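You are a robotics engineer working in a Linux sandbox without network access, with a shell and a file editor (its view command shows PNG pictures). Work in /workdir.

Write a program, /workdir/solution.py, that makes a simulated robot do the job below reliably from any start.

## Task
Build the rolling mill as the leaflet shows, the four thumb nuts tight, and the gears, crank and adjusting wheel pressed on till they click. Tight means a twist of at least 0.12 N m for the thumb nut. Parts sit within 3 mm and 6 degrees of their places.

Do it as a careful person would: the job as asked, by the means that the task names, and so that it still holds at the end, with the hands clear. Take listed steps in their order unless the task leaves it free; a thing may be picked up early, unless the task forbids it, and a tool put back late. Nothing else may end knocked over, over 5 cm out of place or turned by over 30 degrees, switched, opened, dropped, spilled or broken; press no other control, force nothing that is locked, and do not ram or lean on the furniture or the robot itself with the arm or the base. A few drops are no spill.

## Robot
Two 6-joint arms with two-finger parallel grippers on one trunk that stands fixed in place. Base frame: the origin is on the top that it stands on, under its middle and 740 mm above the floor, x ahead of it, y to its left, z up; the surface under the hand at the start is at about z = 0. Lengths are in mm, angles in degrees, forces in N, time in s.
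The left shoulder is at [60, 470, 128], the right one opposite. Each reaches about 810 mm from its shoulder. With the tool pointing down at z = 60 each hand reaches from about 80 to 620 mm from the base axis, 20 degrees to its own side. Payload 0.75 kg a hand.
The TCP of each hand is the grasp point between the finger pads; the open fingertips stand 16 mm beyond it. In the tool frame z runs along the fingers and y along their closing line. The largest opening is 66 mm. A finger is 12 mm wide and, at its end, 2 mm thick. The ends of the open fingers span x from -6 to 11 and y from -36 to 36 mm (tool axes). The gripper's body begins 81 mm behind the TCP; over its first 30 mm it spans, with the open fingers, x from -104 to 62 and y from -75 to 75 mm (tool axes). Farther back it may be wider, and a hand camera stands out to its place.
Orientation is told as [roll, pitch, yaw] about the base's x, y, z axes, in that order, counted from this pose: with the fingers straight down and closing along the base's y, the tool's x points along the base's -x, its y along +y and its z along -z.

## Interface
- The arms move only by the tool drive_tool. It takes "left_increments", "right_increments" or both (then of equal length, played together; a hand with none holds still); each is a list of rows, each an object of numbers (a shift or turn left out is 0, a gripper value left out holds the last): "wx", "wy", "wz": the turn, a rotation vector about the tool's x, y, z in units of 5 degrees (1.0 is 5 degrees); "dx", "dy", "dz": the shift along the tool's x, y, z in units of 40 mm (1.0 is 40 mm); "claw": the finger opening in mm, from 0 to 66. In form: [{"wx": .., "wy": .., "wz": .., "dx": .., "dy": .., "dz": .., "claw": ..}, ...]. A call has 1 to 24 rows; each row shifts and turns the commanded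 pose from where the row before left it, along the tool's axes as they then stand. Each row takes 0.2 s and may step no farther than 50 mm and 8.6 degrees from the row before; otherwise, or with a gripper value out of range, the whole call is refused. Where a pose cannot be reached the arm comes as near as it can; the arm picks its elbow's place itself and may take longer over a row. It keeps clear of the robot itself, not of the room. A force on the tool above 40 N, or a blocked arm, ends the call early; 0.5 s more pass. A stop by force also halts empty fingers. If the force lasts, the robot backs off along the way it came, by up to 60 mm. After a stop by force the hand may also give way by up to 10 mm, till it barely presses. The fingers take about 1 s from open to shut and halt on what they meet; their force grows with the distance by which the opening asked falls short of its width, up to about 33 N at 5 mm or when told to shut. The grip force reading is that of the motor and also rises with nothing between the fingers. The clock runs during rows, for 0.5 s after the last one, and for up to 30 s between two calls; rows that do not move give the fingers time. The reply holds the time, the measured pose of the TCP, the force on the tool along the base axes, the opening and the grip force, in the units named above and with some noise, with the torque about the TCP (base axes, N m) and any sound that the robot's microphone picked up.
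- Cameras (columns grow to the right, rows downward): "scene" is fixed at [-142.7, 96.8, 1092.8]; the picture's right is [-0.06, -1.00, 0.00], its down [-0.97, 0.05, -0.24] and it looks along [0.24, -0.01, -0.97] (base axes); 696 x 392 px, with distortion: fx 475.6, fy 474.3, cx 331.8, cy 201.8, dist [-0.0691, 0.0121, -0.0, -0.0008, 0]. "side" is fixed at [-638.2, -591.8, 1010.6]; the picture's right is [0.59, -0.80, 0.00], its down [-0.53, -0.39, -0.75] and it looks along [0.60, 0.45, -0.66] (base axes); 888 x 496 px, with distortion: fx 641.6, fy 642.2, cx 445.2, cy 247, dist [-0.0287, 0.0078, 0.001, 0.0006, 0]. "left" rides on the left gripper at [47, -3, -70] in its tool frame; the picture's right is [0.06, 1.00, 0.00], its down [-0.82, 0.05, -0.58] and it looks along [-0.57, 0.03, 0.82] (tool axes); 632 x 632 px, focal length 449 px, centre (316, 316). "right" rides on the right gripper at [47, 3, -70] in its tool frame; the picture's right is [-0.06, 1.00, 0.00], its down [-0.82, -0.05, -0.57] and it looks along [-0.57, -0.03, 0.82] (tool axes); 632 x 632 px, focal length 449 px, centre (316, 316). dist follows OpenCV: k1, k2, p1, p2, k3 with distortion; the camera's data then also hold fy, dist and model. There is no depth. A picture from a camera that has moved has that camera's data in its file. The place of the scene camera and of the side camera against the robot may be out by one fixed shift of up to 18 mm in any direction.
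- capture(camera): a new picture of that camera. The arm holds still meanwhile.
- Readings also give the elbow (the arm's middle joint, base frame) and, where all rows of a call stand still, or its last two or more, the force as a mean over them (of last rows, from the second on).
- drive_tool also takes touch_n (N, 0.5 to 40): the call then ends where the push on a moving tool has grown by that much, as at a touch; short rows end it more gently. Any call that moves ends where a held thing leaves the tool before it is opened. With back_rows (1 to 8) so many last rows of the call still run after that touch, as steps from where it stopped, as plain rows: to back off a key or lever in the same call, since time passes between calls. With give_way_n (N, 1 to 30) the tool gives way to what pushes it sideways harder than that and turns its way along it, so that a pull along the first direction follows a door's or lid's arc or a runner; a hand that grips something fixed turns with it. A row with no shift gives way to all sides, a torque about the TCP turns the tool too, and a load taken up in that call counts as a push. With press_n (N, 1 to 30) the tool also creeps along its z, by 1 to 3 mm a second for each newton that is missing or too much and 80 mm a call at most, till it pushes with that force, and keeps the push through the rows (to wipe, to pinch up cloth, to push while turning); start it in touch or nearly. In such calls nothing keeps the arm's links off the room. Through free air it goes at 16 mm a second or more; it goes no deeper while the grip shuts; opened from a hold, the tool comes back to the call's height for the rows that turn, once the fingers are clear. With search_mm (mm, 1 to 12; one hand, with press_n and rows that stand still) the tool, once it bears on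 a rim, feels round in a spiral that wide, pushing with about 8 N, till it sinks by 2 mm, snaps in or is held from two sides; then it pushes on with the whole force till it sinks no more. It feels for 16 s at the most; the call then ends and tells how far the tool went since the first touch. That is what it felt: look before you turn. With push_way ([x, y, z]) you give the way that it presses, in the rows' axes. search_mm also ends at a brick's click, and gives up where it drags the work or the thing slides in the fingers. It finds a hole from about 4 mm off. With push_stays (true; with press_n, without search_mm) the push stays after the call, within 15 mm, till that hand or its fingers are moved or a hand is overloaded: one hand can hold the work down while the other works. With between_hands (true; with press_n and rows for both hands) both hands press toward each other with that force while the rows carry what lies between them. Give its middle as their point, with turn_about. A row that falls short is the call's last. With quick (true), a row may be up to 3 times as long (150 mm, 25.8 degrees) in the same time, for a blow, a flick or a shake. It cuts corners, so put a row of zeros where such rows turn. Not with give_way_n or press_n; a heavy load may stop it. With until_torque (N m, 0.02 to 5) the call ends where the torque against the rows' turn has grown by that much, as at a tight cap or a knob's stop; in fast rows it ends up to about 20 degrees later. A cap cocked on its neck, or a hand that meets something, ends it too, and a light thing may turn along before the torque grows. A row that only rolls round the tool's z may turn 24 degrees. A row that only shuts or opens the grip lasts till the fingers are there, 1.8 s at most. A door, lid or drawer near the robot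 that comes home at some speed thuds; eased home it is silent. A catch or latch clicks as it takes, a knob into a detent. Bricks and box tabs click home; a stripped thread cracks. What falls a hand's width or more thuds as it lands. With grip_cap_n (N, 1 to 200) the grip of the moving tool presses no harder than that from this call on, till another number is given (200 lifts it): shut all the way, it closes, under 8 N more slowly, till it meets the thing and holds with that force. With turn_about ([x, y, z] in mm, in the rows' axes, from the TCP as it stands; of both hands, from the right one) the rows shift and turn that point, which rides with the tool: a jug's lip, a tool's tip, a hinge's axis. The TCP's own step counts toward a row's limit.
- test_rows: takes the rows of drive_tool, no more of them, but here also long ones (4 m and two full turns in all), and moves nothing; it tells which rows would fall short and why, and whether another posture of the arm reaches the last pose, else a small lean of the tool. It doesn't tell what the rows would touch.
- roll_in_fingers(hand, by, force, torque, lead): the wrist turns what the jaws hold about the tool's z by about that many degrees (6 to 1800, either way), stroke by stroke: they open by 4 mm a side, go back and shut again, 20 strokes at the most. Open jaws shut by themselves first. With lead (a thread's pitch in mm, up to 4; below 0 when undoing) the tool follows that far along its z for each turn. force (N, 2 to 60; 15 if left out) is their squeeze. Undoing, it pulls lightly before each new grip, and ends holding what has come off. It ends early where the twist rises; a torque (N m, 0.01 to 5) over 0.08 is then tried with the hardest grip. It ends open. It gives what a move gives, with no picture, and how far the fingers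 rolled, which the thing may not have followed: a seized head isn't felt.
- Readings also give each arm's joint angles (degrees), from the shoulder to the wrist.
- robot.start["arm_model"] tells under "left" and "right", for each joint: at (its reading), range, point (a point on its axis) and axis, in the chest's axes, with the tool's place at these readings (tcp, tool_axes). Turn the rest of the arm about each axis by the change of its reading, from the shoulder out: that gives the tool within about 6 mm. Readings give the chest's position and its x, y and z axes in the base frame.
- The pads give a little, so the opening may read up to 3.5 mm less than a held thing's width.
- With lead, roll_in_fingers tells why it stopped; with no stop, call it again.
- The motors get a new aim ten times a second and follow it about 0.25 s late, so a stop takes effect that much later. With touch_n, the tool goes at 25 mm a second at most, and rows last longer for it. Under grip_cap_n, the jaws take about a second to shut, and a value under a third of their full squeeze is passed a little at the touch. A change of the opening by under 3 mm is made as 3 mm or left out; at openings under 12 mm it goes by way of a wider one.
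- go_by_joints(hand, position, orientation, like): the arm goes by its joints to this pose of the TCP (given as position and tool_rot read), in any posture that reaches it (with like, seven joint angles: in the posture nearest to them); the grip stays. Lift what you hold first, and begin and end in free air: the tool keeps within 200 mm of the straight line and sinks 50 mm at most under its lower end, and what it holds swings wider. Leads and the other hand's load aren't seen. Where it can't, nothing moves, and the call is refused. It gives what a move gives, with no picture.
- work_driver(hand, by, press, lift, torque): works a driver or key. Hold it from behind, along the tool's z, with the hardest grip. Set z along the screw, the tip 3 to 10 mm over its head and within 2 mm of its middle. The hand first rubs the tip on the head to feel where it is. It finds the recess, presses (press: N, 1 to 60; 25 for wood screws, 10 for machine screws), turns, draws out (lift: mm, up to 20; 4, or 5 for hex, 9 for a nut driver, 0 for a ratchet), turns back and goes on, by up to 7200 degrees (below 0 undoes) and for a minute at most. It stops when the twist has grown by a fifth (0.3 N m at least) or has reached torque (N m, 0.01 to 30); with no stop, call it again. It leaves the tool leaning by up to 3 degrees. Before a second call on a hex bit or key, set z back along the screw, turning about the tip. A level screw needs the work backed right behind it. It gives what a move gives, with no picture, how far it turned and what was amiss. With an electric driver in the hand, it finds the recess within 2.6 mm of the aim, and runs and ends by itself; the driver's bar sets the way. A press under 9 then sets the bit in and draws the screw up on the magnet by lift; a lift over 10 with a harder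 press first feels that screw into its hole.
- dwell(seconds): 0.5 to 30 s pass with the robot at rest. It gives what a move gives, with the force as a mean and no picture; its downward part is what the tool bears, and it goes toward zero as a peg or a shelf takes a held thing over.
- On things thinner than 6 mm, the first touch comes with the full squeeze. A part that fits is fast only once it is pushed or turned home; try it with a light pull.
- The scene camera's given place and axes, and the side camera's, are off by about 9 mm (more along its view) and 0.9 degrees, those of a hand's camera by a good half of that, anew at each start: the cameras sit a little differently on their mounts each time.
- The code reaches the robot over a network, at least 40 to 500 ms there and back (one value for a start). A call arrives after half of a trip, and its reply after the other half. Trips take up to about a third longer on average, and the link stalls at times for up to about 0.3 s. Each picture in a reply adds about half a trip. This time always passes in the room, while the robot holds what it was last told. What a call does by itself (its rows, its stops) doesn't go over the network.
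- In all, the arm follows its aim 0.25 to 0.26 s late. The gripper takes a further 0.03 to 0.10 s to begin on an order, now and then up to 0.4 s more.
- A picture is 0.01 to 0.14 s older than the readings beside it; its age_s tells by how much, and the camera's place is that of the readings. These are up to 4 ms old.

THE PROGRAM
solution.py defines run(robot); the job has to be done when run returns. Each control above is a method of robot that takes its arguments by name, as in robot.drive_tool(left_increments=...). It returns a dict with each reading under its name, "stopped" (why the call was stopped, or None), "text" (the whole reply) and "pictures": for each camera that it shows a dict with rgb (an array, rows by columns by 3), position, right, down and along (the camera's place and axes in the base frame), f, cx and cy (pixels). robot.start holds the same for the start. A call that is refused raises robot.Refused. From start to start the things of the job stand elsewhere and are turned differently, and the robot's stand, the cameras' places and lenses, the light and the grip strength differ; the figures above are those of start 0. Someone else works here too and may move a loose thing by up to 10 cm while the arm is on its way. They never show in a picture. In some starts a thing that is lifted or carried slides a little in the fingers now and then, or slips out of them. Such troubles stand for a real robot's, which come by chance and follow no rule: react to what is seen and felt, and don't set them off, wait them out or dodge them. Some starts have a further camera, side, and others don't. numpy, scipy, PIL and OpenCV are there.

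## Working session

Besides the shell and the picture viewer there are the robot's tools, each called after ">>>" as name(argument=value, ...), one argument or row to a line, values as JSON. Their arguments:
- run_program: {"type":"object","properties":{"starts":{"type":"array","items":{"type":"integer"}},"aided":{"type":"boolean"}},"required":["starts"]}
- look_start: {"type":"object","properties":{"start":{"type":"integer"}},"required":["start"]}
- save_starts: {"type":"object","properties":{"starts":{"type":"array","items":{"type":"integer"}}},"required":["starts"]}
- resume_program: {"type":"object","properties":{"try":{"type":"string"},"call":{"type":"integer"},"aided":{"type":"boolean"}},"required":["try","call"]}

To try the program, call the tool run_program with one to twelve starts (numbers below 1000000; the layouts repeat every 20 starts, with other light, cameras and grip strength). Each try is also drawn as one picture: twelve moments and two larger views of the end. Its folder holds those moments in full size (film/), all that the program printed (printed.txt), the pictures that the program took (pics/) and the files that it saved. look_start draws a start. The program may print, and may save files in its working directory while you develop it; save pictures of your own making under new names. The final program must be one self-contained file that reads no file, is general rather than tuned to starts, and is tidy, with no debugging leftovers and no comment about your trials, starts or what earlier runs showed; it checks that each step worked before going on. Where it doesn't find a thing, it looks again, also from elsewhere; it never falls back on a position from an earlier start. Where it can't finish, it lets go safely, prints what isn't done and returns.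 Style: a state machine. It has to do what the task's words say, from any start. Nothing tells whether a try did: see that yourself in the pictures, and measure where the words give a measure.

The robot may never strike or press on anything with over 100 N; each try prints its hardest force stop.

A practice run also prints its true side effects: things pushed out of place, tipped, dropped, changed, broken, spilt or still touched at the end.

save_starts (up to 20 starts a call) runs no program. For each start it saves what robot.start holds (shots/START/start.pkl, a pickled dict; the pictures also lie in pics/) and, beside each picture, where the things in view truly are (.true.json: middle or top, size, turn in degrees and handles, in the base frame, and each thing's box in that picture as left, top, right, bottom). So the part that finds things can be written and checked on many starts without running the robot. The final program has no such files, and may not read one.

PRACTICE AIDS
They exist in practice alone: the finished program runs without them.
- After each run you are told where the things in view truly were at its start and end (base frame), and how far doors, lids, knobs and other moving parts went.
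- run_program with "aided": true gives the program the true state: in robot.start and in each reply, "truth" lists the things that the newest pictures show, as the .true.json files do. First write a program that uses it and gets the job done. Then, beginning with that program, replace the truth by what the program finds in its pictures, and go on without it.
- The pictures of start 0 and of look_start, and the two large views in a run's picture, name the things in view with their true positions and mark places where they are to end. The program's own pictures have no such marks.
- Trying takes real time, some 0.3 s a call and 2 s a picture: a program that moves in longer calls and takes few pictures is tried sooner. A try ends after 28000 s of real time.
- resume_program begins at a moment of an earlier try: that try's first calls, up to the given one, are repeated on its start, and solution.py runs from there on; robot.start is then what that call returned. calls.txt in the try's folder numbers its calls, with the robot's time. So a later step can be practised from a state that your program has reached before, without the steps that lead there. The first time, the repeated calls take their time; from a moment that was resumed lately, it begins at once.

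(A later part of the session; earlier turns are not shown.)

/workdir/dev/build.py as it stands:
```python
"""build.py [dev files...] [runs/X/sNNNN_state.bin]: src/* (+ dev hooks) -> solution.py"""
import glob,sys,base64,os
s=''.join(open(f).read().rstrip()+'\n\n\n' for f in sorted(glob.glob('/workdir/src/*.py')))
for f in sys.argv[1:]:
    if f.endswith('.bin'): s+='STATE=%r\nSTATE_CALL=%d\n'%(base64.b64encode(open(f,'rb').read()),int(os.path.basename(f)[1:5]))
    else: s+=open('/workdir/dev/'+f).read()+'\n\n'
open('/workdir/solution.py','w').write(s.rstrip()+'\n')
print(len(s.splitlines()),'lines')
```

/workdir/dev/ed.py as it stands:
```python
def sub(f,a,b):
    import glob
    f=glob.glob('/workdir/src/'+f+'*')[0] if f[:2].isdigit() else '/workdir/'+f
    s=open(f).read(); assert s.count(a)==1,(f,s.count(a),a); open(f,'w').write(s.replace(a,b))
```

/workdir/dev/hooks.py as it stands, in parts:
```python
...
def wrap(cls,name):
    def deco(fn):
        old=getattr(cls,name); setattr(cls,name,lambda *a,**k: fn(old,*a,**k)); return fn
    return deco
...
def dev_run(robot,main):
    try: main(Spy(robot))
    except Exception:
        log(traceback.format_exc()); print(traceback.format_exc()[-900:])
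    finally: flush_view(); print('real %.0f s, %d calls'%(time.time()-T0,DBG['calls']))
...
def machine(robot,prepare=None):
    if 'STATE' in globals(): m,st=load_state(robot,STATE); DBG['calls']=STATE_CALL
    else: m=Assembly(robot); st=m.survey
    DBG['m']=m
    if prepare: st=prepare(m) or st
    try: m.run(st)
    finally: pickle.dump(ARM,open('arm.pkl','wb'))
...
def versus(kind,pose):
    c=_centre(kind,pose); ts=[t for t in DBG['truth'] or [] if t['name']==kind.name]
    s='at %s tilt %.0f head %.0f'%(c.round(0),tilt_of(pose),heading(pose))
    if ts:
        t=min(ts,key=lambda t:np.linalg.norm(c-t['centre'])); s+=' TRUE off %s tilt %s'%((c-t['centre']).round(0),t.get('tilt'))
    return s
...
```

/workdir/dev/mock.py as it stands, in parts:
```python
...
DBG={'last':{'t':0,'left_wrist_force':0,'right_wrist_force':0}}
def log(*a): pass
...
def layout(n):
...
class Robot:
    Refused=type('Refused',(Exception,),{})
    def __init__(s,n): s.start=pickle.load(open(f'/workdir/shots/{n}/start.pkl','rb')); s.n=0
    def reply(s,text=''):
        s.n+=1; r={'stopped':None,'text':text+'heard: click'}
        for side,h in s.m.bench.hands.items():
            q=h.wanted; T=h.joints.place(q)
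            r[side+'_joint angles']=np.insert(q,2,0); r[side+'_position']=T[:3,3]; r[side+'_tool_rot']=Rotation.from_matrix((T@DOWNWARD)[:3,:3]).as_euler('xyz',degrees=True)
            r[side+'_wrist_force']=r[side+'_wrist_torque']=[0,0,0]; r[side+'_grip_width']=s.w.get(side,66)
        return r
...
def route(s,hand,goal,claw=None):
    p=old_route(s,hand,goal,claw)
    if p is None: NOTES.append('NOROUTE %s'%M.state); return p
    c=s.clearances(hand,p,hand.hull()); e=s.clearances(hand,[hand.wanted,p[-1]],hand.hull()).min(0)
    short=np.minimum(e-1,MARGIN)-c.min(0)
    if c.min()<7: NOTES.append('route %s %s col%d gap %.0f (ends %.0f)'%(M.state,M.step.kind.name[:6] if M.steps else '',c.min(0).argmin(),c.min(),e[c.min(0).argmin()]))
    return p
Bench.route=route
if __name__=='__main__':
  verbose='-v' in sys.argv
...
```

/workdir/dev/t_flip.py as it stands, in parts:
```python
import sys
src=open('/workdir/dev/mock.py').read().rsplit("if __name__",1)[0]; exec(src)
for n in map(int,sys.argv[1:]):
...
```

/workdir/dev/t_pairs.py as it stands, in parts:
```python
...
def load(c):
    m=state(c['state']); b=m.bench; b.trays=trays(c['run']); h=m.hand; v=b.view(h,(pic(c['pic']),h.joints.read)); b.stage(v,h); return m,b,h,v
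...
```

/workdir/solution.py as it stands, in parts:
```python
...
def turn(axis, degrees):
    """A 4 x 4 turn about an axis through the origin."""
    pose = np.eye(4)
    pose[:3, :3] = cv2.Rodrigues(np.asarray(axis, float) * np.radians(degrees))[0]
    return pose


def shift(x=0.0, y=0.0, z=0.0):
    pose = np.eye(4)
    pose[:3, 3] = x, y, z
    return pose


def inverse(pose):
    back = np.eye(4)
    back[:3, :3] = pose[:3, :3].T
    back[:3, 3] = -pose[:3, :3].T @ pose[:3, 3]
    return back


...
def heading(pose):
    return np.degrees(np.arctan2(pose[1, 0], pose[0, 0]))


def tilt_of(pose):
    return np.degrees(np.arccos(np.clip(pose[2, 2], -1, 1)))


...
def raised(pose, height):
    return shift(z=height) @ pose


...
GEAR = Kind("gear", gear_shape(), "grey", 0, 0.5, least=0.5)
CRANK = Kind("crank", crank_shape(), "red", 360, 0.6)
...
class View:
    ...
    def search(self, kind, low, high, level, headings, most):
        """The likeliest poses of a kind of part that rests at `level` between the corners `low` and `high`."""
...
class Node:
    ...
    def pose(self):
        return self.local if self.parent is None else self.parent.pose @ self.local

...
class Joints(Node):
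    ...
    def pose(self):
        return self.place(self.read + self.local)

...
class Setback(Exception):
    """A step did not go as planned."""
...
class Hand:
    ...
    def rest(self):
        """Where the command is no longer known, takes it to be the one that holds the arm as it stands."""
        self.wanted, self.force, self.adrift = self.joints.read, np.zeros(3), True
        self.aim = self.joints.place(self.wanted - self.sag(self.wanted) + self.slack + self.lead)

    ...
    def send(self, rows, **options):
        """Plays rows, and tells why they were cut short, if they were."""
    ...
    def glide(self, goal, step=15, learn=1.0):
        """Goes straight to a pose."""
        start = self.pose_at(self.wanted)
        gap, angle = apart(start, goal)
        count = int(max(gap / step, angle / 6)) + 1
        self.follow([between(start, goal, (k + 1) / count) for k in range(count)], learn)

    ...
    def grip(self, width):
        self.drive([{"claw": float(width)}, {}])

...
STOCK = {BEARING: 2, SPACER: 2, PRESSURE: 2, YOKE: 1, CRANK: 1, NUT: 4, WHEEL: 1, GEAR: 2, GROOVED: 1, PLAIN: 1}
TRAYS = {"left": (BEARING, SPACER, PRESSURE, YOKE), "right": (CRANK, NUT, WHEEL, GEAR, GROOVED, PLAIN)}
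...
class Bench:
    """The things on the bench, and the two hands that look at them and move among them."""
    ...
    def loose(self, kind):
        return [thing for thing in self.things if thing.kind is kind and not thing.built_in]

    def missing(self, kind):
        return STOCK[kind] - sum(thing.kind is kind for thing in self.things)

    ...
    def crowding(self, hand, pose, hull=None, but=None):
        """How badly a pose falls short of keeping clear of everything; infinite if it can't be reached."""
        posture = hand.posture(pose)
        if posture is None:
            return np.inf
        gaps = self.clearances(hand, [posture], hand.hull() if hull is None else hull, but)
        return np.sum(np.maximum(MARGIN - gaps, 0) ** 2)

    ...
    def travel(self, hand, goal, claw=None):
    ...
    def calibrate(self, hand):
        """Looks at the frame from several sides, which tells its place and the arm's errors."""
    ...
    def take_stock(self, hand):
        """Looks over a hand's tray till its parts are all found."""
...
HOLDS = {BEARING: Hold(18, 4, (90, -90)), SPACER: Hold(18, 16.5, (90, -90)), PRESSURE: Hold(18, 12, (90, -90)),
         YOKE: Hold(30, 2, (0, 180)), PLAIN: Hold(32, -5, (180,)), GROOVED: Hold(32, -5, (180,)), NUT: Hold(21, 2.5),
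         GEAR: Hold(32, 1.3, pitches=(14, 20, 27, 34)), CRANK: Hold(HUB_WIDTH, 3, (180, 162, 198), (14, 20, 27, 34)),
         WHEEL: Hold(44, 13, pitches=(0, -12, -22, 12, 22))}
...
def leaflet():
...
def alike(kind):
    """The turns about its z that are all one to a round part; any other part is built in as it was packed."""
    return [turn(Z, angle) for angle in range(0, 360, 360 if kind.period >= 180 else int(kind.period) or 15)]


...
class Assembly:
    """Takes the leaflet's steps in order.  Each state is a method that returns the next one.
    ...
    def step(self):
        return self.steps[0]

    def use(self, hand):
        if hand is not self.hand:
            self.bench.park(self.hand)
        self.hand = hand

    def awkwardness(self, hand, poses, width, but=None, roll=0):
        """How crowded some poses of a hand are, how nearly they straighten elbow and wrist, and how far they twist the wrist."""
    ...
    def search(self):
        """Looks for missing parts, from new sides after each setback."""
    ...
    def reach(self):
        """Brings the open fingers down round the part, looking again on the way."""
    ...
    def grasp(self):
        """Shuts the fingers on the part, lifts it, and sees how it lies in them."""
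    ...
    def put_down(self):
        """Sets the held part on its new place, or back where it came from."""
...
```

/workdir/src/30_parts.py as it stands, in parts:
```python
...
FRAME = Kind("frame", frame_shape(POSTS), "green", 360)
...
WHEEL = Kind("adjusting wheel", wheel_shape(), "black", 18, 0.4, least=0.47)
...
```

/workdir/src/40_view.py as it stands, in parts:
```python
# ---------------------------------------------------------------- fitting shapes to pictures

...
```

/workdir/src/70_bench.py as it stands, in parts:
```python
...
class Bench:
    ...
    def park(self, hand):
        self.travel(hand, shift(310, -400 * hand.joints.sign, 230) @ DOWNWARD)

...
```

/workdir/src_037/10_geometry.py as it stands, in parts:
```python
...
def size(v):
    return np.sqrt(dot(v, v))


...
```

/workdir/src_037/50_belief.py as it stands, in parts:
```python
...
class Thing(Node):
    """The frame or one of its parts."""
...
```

```bash
cd /workdir; grep "SETBACK" runs/037_start105/log.txt | head -3; grep "== choose" runs/037_start105/log.txt | cut -c1-60; grep "== choose" runs/037_start108/log.txt | cut -c1-50; python3 - <<'EOF'
import json,glob
out={}
for n in range(20):
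    for f in sorted(glob.glob(f'/workdir/shots/{n}/pics/*scene.true.json')):
        for t in json.load(open(f))['things']:
            if t['name']=='mill frame': out[n]=tuple(t['centre'][:2])
print(out)
open('/workdir/dev/x_lay.py','w').write('FRAMES=%r\n'%out)
EOF
cat > dev/x_mix.py <<'EOF'
LIMIT=2250
class Reached(BaseException): pass
def short_build(m,lay):
    s=leaflet(); m.steps=[s[i] for i in ([0,1,2,3,4,5,13,15] if lay==5 else [0,1,2,3,4,13,15])]
    old=Assembly.press; cap={1:20,10:16,13:22,16:12}.get(lay)
    def press(m):
        if m.part.kind is CRANK and m.gripped and cap and not m.hand.clicked:
            m.hand.send([{'claw':0.0},{},{},{}],grip_cap_n=cap); log('CAP',cap,DBG['last'].get('right_gripper_force'))
            try: return old(m)
            finally: m.hand.send([{}],grip_cap_n=200)
        return old(m)
    press.__name__='press'; Assembly.press=press
    oldc=Assembly.choose
    def choose(m):
        if time.time()-T0>LIMIT+(150 if m.steps and m.step.kind is CRANK else -250): print('time up'); m.steps=[]
        return oldc(m)
    choose.__name__='choose'; Assembly.choose=choose
    DBG['halt']=lambda m: time.time()-T0>LIMIT+300
def tip_out(m,rng,want):
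    b,h,p=m.bench,m.hand,m.part; opts=[]
    x,y=rng.uniform(230,300),rng.uniform(-400,-300)
    for z in range(50,150,10):
        for a in range(0,360,20):
            for t in (want,want-10,want-20):
                for s in (1,-1):
                    T=shift(x,y,z)@turn(Z,a)@turn(Y,s*t)@inverse(p.local)
                    if 180-tilt_of(T)<100 and b.crowding(h,T)==0: opts.append((z+3*(want-t)+.05*b_awk(m,T),T))
    for c,T in sorted(opts,key=lambda o:o[0]):
        if b.route(h,T) is not None:
            b.travel(h,T); log('LET FALL',p.kind.name,p.pose[:3,3],'tilt %.0f'%tilt_of(p.pose)); h.grip(min(h.width+16,66)); return
    raise Setback('no drop pose')
def b_awk(m,T): return m.awkwardness(m.hand,[T],m.hand.width)
def drops(m,lay):
    rng=np.random.default_rng(lay)
    for k in TRAYS['left']: STOCK[k]=0
    m.use(m.bench.hands['right']); m.bench.calibrate(m.hand); m.bench.take_stock(m.hand); m.surveyed=True; m.search(); steps=leaflet()
    def carry(m): raise Reached
    Assembly.carry=carry
    oldc=Assembly.choose
    def choose(m):
        if time.time()-T0>LIMIT: print('time up'); return None
        return oldc(m)
    choose.__name__='choose'; Assembly.choose=choose
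    DBG['halt']=lambda m: time.time()-T0>LIMIT
    for i in ([16,13] if lay in (4,11) else [13,16]):
        m.steps=[steps[i]]; m.setbacks=0; m.tried=[]; t0=time.time(); kind=steps[i].kind
        if time.time()-T0>LIMIT-700: break
        if kind is GEAR:
            keep=sorted(m.bench.loose(GEAR),key=lambda t:t.pose[1,3]); [setattr(t,'built_in',True) for t in keep[1:]]
            _sm=Bench.sight_mill
        try:
            pit=HOLDS[kind].pitches; HOLDS[kind].pitches=(34,) if kind is GEAR else (22,-22)
            m.choose(); HOLDS[kind].pitches=pit; m.reach(); home=m.origin
            with contextlib.suppress(Setback): m.grasp(); tip_out(m,rng,130 if kind is GEAR else rng.choice([60,115]))
            m.setbacks=1; m.hand.width=66 if m.hand.width>m.grip.width+2.5 else 0
            try: m.run(m.recover); log('RESULT failed',kind.name,'%.0fs'%(time.time()-t0)); print('failed',kind.name); break
            except Reached:
                log('RESULT held',kind.name,'fallen',m.part.fallen,'picks',len(m.tried),'setbacks',m.setbacks,'%.0fs'%(time.time()-t0),versus(kind,m.part.pose)); print('held',kind.name,len(m.tried),m.setbacks)
                m.origin=shift(*home[:3,3])@turn(Z,heading(home)); m.part.fallen=False
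                m.origin=min([m.origin@s for s in alike(kind)],key=lambda o:m.awkwardness(m.hand,[o@inverse(m.part.local)],m.hand.width))
                m.put_down()
        except (Setback,m.robot.Refused) as e:
            log('skip',e); h=m.hand; h.rest(); h.grip(66); h.held=None; h.glide(raised(h.tool.pose,40))
        if any(map(m.bench.missing,STOCK)): log('still missing',[k.name for k in STOCK if m.bench.missing(k)]); break
    m.steps=[]; DBG['halt']=None; return m.finish
def prep(m):
    c=[t for t in DBG['truth'] if t['name']=='mill frame'][0]['centre']
    lay=min(FRAMES,key=lambda n:np.hypot(FRAMES[n][0]-c[0],FRAMES[n][1]-c[1])); log('layout',lay)
    return short_build(m,lay) if lay in (5,8,1,10,13,16) else drops(m,lay)
@wrap(Bench,'calibrate')
def _(old,self,hand):
    try: old(self,hand)
    finally: log('ACUITY',hand.side,'%.2f'%hand.acuity)
def run(robot): dev_run(robot,lambda r: machine(r,prep))
EOF
python3 dev/build.py hooks.py x_lay.py x_mix.py; python3 -m pyflakes solution.py 2>/dev/null | head; OMP_NUM_THREADS=1 python3 dev/mock.py 5 8 | cut -c1-400
```

```text
[ 142  446] SETBACK align plain roller Setback('the mill is not where it was')
[ 154  500] SETBACK recover plain roller Setback('the right camera does not find the frame')
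[ 166  552] SETBACK recover plain roller Setback('the right camera does not find the frame')
[  35  208] == choose bottom bearing 
[  77  303] == choose bottom bearing  off seat [ 0.08  0.11 
[ 119  399] == choose plain roller  off seat [ 0.35 -0.01 -0
[  34  223] == choose bottom bearing 
[  56  306] == choose bottom bearing inhand [0. 0.
[ 106  424] == choose bottom bearing  off seat [ 0
[ 148  513] == choose plain roller  off seat [-0.0
[ 190  589] == choose spacer bearing  off seat [-0
[ 230  674] == choose spacer bearing  off seat [ 0
[ 292  831] == choose grooved roller  off seat [-0
[ 348  950] == choose pressure block  off seat [ 0
[ 389 1094] == choose pressure block  off seat [-0
[ 424 1189] == choose yoke  off seat [ 0.02 -0.33 
[ 467 1303] == choose thumb nut  off seat [-0.18  
[ 467 1304] == choose thumb nut 
[ 499 1388] == choose thumb nut  off seat [ 0.19  
[ 620 1926] == choose thumb nut  off seat [ 0.23 -
[ 620 1926] == choose thumb nut 
[ 653 2026] == choose thumb nut  off seat [ 0.27  
[ 791 2626] == choose thumb nut  off seat [-0.42  
[ 915 3246] == choose thumb nut  off seat [ 0.01  
[ 929 3273] == choose thumb nut 
[1084 3953] == choose gear  off seat [ 0.43  0.59 
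[1140 4183] == choose gear  off seat [ 0.21 -0.25 
[1200 4378] == choose crank  off seat [ 0.05 -0.14
[1302 4888] == choose crank 
[1352 5134] == choose adjusting wheel  off seat [-
[1398 5370] == choose   off seat [-0.1  -0.14  0.0
{0: (129.0, 60.0), 1: (203.0, 16.0), 2: (174.0, 17.0), 3: (154.0, 36.0), 4: (131.0, 22.0), 5: (154.0, 26.0), 6: (169.0, -2.0), 7: (158.0, 34.0), 8: (173.0, 8.0), 9: (188.0, 47.0), 10: (153.0, 26.0), 11: (158.0, 21.0), 12: (172.0, 46.0), 13: (202.0, 14.0), 14: (189.0, 14.0), 15: (134.0, 11.0), 16: (180.0, -2.0), 17: (141.0, 29.0), 18: (202.0, 39.0), 19: (187.0, 10.0)}
2550 lines
The rolling mill is built.
5 [154.  26.] -107 calls 546 q3 43 17s ['y0', 'y0', 'y0', 'y0', 'y0', 'y0', 'y0', 'sweep (-60, 160) from -50', 'g14', 'q45 8 -59', 'g14', 'q45 -0 -52', 'c14', 'q45 7 -60', 'a0']
The rolling mill is built.
8 [173.   8.] -94 calls 550 q3 41 18s ['y0', 'y0', 'y0', 'y0', 'y0', 'y0', 'y0', 'g14', 'q45 -34 -61', 'g14', 'q45 -42 -57', 'c14', 'q45 -26 -60', 'a0']
```

>>> save_starts(
  starts=[105,108,121,130,133,136,122,124,126,127,131,134],
)

```text
shots/105: start.pkl, pics/000_scene.true.json, pics/000_right.true.json, pics/000_left.true.json, pics/000_side.true.json
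shots/108: start.pkl, pics/000_scene.true.json, pics/000_right.true.json, pics/000_left.true.json, pics/000_side.true.json
shots/121: start.pkl, pics/000_scene.true.json, pics/000_right.true.json, pics/000_left.true.json, pics/000_side.true.json
shots/130: start.pkl, pics/000_scene.true.json, pics/000_right.true.json, pics/000_left.true.json, pics/000_side.true.json
shots/133: start.pkl, pics/000_scene.true.json, pics/000_right.true.json, pics/000_left.true.json, pics/000_side.true.json
shots/136: start.pkl, pics/000_scene.true.json, pics/000_right.true.json, pics/000_left.true.json, pics/000_side.true.json
shots/122: start.pkl, pics/000_scene.true.json, pics/000_right.true.json, pics/000_left.true.json, pics/000_side.true.json
shots/124: start.pkl, pics/000_scene.true.json, pics/000_right.true.json, pics/000_left.true.json, pics/000_side.true.json
shots/126: start.pkl, pics/000_scene.true.json, pics/000_right.true.json, pics/000_left.true.json, pics/000_side.true.json
shots/127: start.pkl, pics/000_scene.true.json, pics/000_right.true.json, pics/000_left.true.json, pics/000_side.true.json
shots/131: start.pkl, pics/000_scene.true.json, pics/000_right.true.json, pics/000_left.true.json, pics/000_side.true.json
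shots/134: start.pkl, pics/000_scene.true.json, pics/000_right.true.json, pics/000_left.true.json, pics/000_side.true.json
```

```bash
cd /workdir; python3 - <<'EOF'
import pickle
out={}
for n in [105,108,121,130,133,136,122,124,126,127,131,134]:
    s=pickle.load(open(f'/workdir/shots/{n}/start.pkl','rb'))
    out[n%20]=list(s['right_position'])+list(s['left_position'])+list(s['pictures']['scene']['position'])
    print(n,[round(float(v),1) for v in out[n%20]])
open('/workdir/dev/x_lay.py','w').write('FRAMES=%r\n'%{k:[float(x) for x in v] for k,v in out.items()})
exec(open('/workdir/dev/ed.py').read())
sub('dev/x_mix.py',"""    c=[t for t in DBG['truth'] if t['name']=='mill frame'][0]['centre']
    lay=min(FRAMES,key=lambda n:np.hypot(FRAMES[n][0]-c[0],FRAMES[n][1]-c[1])); log('layout',lay)
""","""    s=m.robot.start; c=np.r_[s['right_position'],s['left_position'],s['pictures']['scene']['position']]
    lay=min(FRAMES,key=lambda n:size(FRAMES[n]-c)); log('layout',lay,size(FRAMES[lay]-c))
""")
EOF
python3 dev/build.py hooks.py x_lay.py x_mix.py
cat > /tmp/t6.py <<'EOF'
src=open('/workdir/dev/mock.py').read().rsplit("if __name__",1)[0]; exec(src)
mix=open('/workdir/dev/x_mix.py').read(); exec(mix[mix.index('def tip_out'):mix.index('def drops')])
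log=print
for kind,idx,want in ((GEAR,13,130),(WHEEL,16,115),(WHEEL,16,60)):
    r=Robot(2); M=r.m=Assembly(r); b=M.bench; NOTES=[]; M.state='park'
    for k,T in layout(2): b.things.append(Thing(b.belief,k)); b.things[-1].local=T
    b.frame=[t for t in b.things if t.kind is FRAME][0]
    for h in b.hands.values(): b.park(h)
    M.steps=[leaflet()[idx]]; M.hand=b.hands['right']; HOLDS[kind].pitches=(34,) if kind is GEAR else (22,-22)
    M.choose(); M.reach(); M.grasp(); t0=time.time(); tip_out(M,np.random.default_rng(1),want); print(time.time()-t0,M.hand.wanted)
EOF
OMP_NUM_THREADS=1 python3 /tmp/t6.py
```

```text
105 [288.4, -303.8, 348.9, 394.5, 468.7, 201.9, -165.1, 294.2, 1058.2]
108 [321.1, -358.8, 264.3, 395.6, 469.0, 259.7, 74.1, -15.3, 1130.8]
121 [318.1, -271.4, 288.7, 396.5, 470.0, 281.4, -96.2, 167.6, 1096.8]
130 [388.8, -458.8, 301.0, 396.3, 472.1, 293.6, -129.3, -29.3, 1161.7]
133 [350.5, -380.3, 297.0, 287.7, 4.9, 225.5, -99.7, -149.5, 1052.9]
136 [307.1, -416.4, 281.5, 396.1, 468.2, 273.5, -167.1, -0.7, 1123.4]
122 [318.2, -381.0, 275.5, 287.9, 0.3, 224.8, -209.0, -247.2, 979.0]
124 [335.5, -302.8, 228.9, 288.7, 4.3, 228.7, -122.3, -84.5, 993.3]
126 [297.4, -336.0, 339.7, 394.5, 472.1, 202.0, -365.6, -626.7, 1161.3]
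127 [330.7, -429.8, 263.8, 287.6, 7.4, 226.1, -196.3, -276.4, 1020.0]
131 [323.2, -428.8, 309.1, 396.6, 468.7, 301.8, -409.0, -693.2, 655.9]
134 [297.9, -294.5, 348.2, 287.5, 21.5, 226.4, -117.5, -40.2, 1016.4]
2550 lines
LET FALL gear [ 265.8 -305.    90. ] tilt 120
3.167095899581909 [   5.2   37.   111.8   48.   116.5 -119.4]
LET FALL adjusting wheel [ 265.8 -305.   100. ] tilt 105
0.8168983459472656 [ 98.9  19.  160.7 -83.5  91.6 128.3]
LET FALL adjusting wheel [ 265.8 -305.    50. ] tilt 60
4.026169776916504 [ 74.7   6.  131.2 -43.3  76.3  74.1]
```

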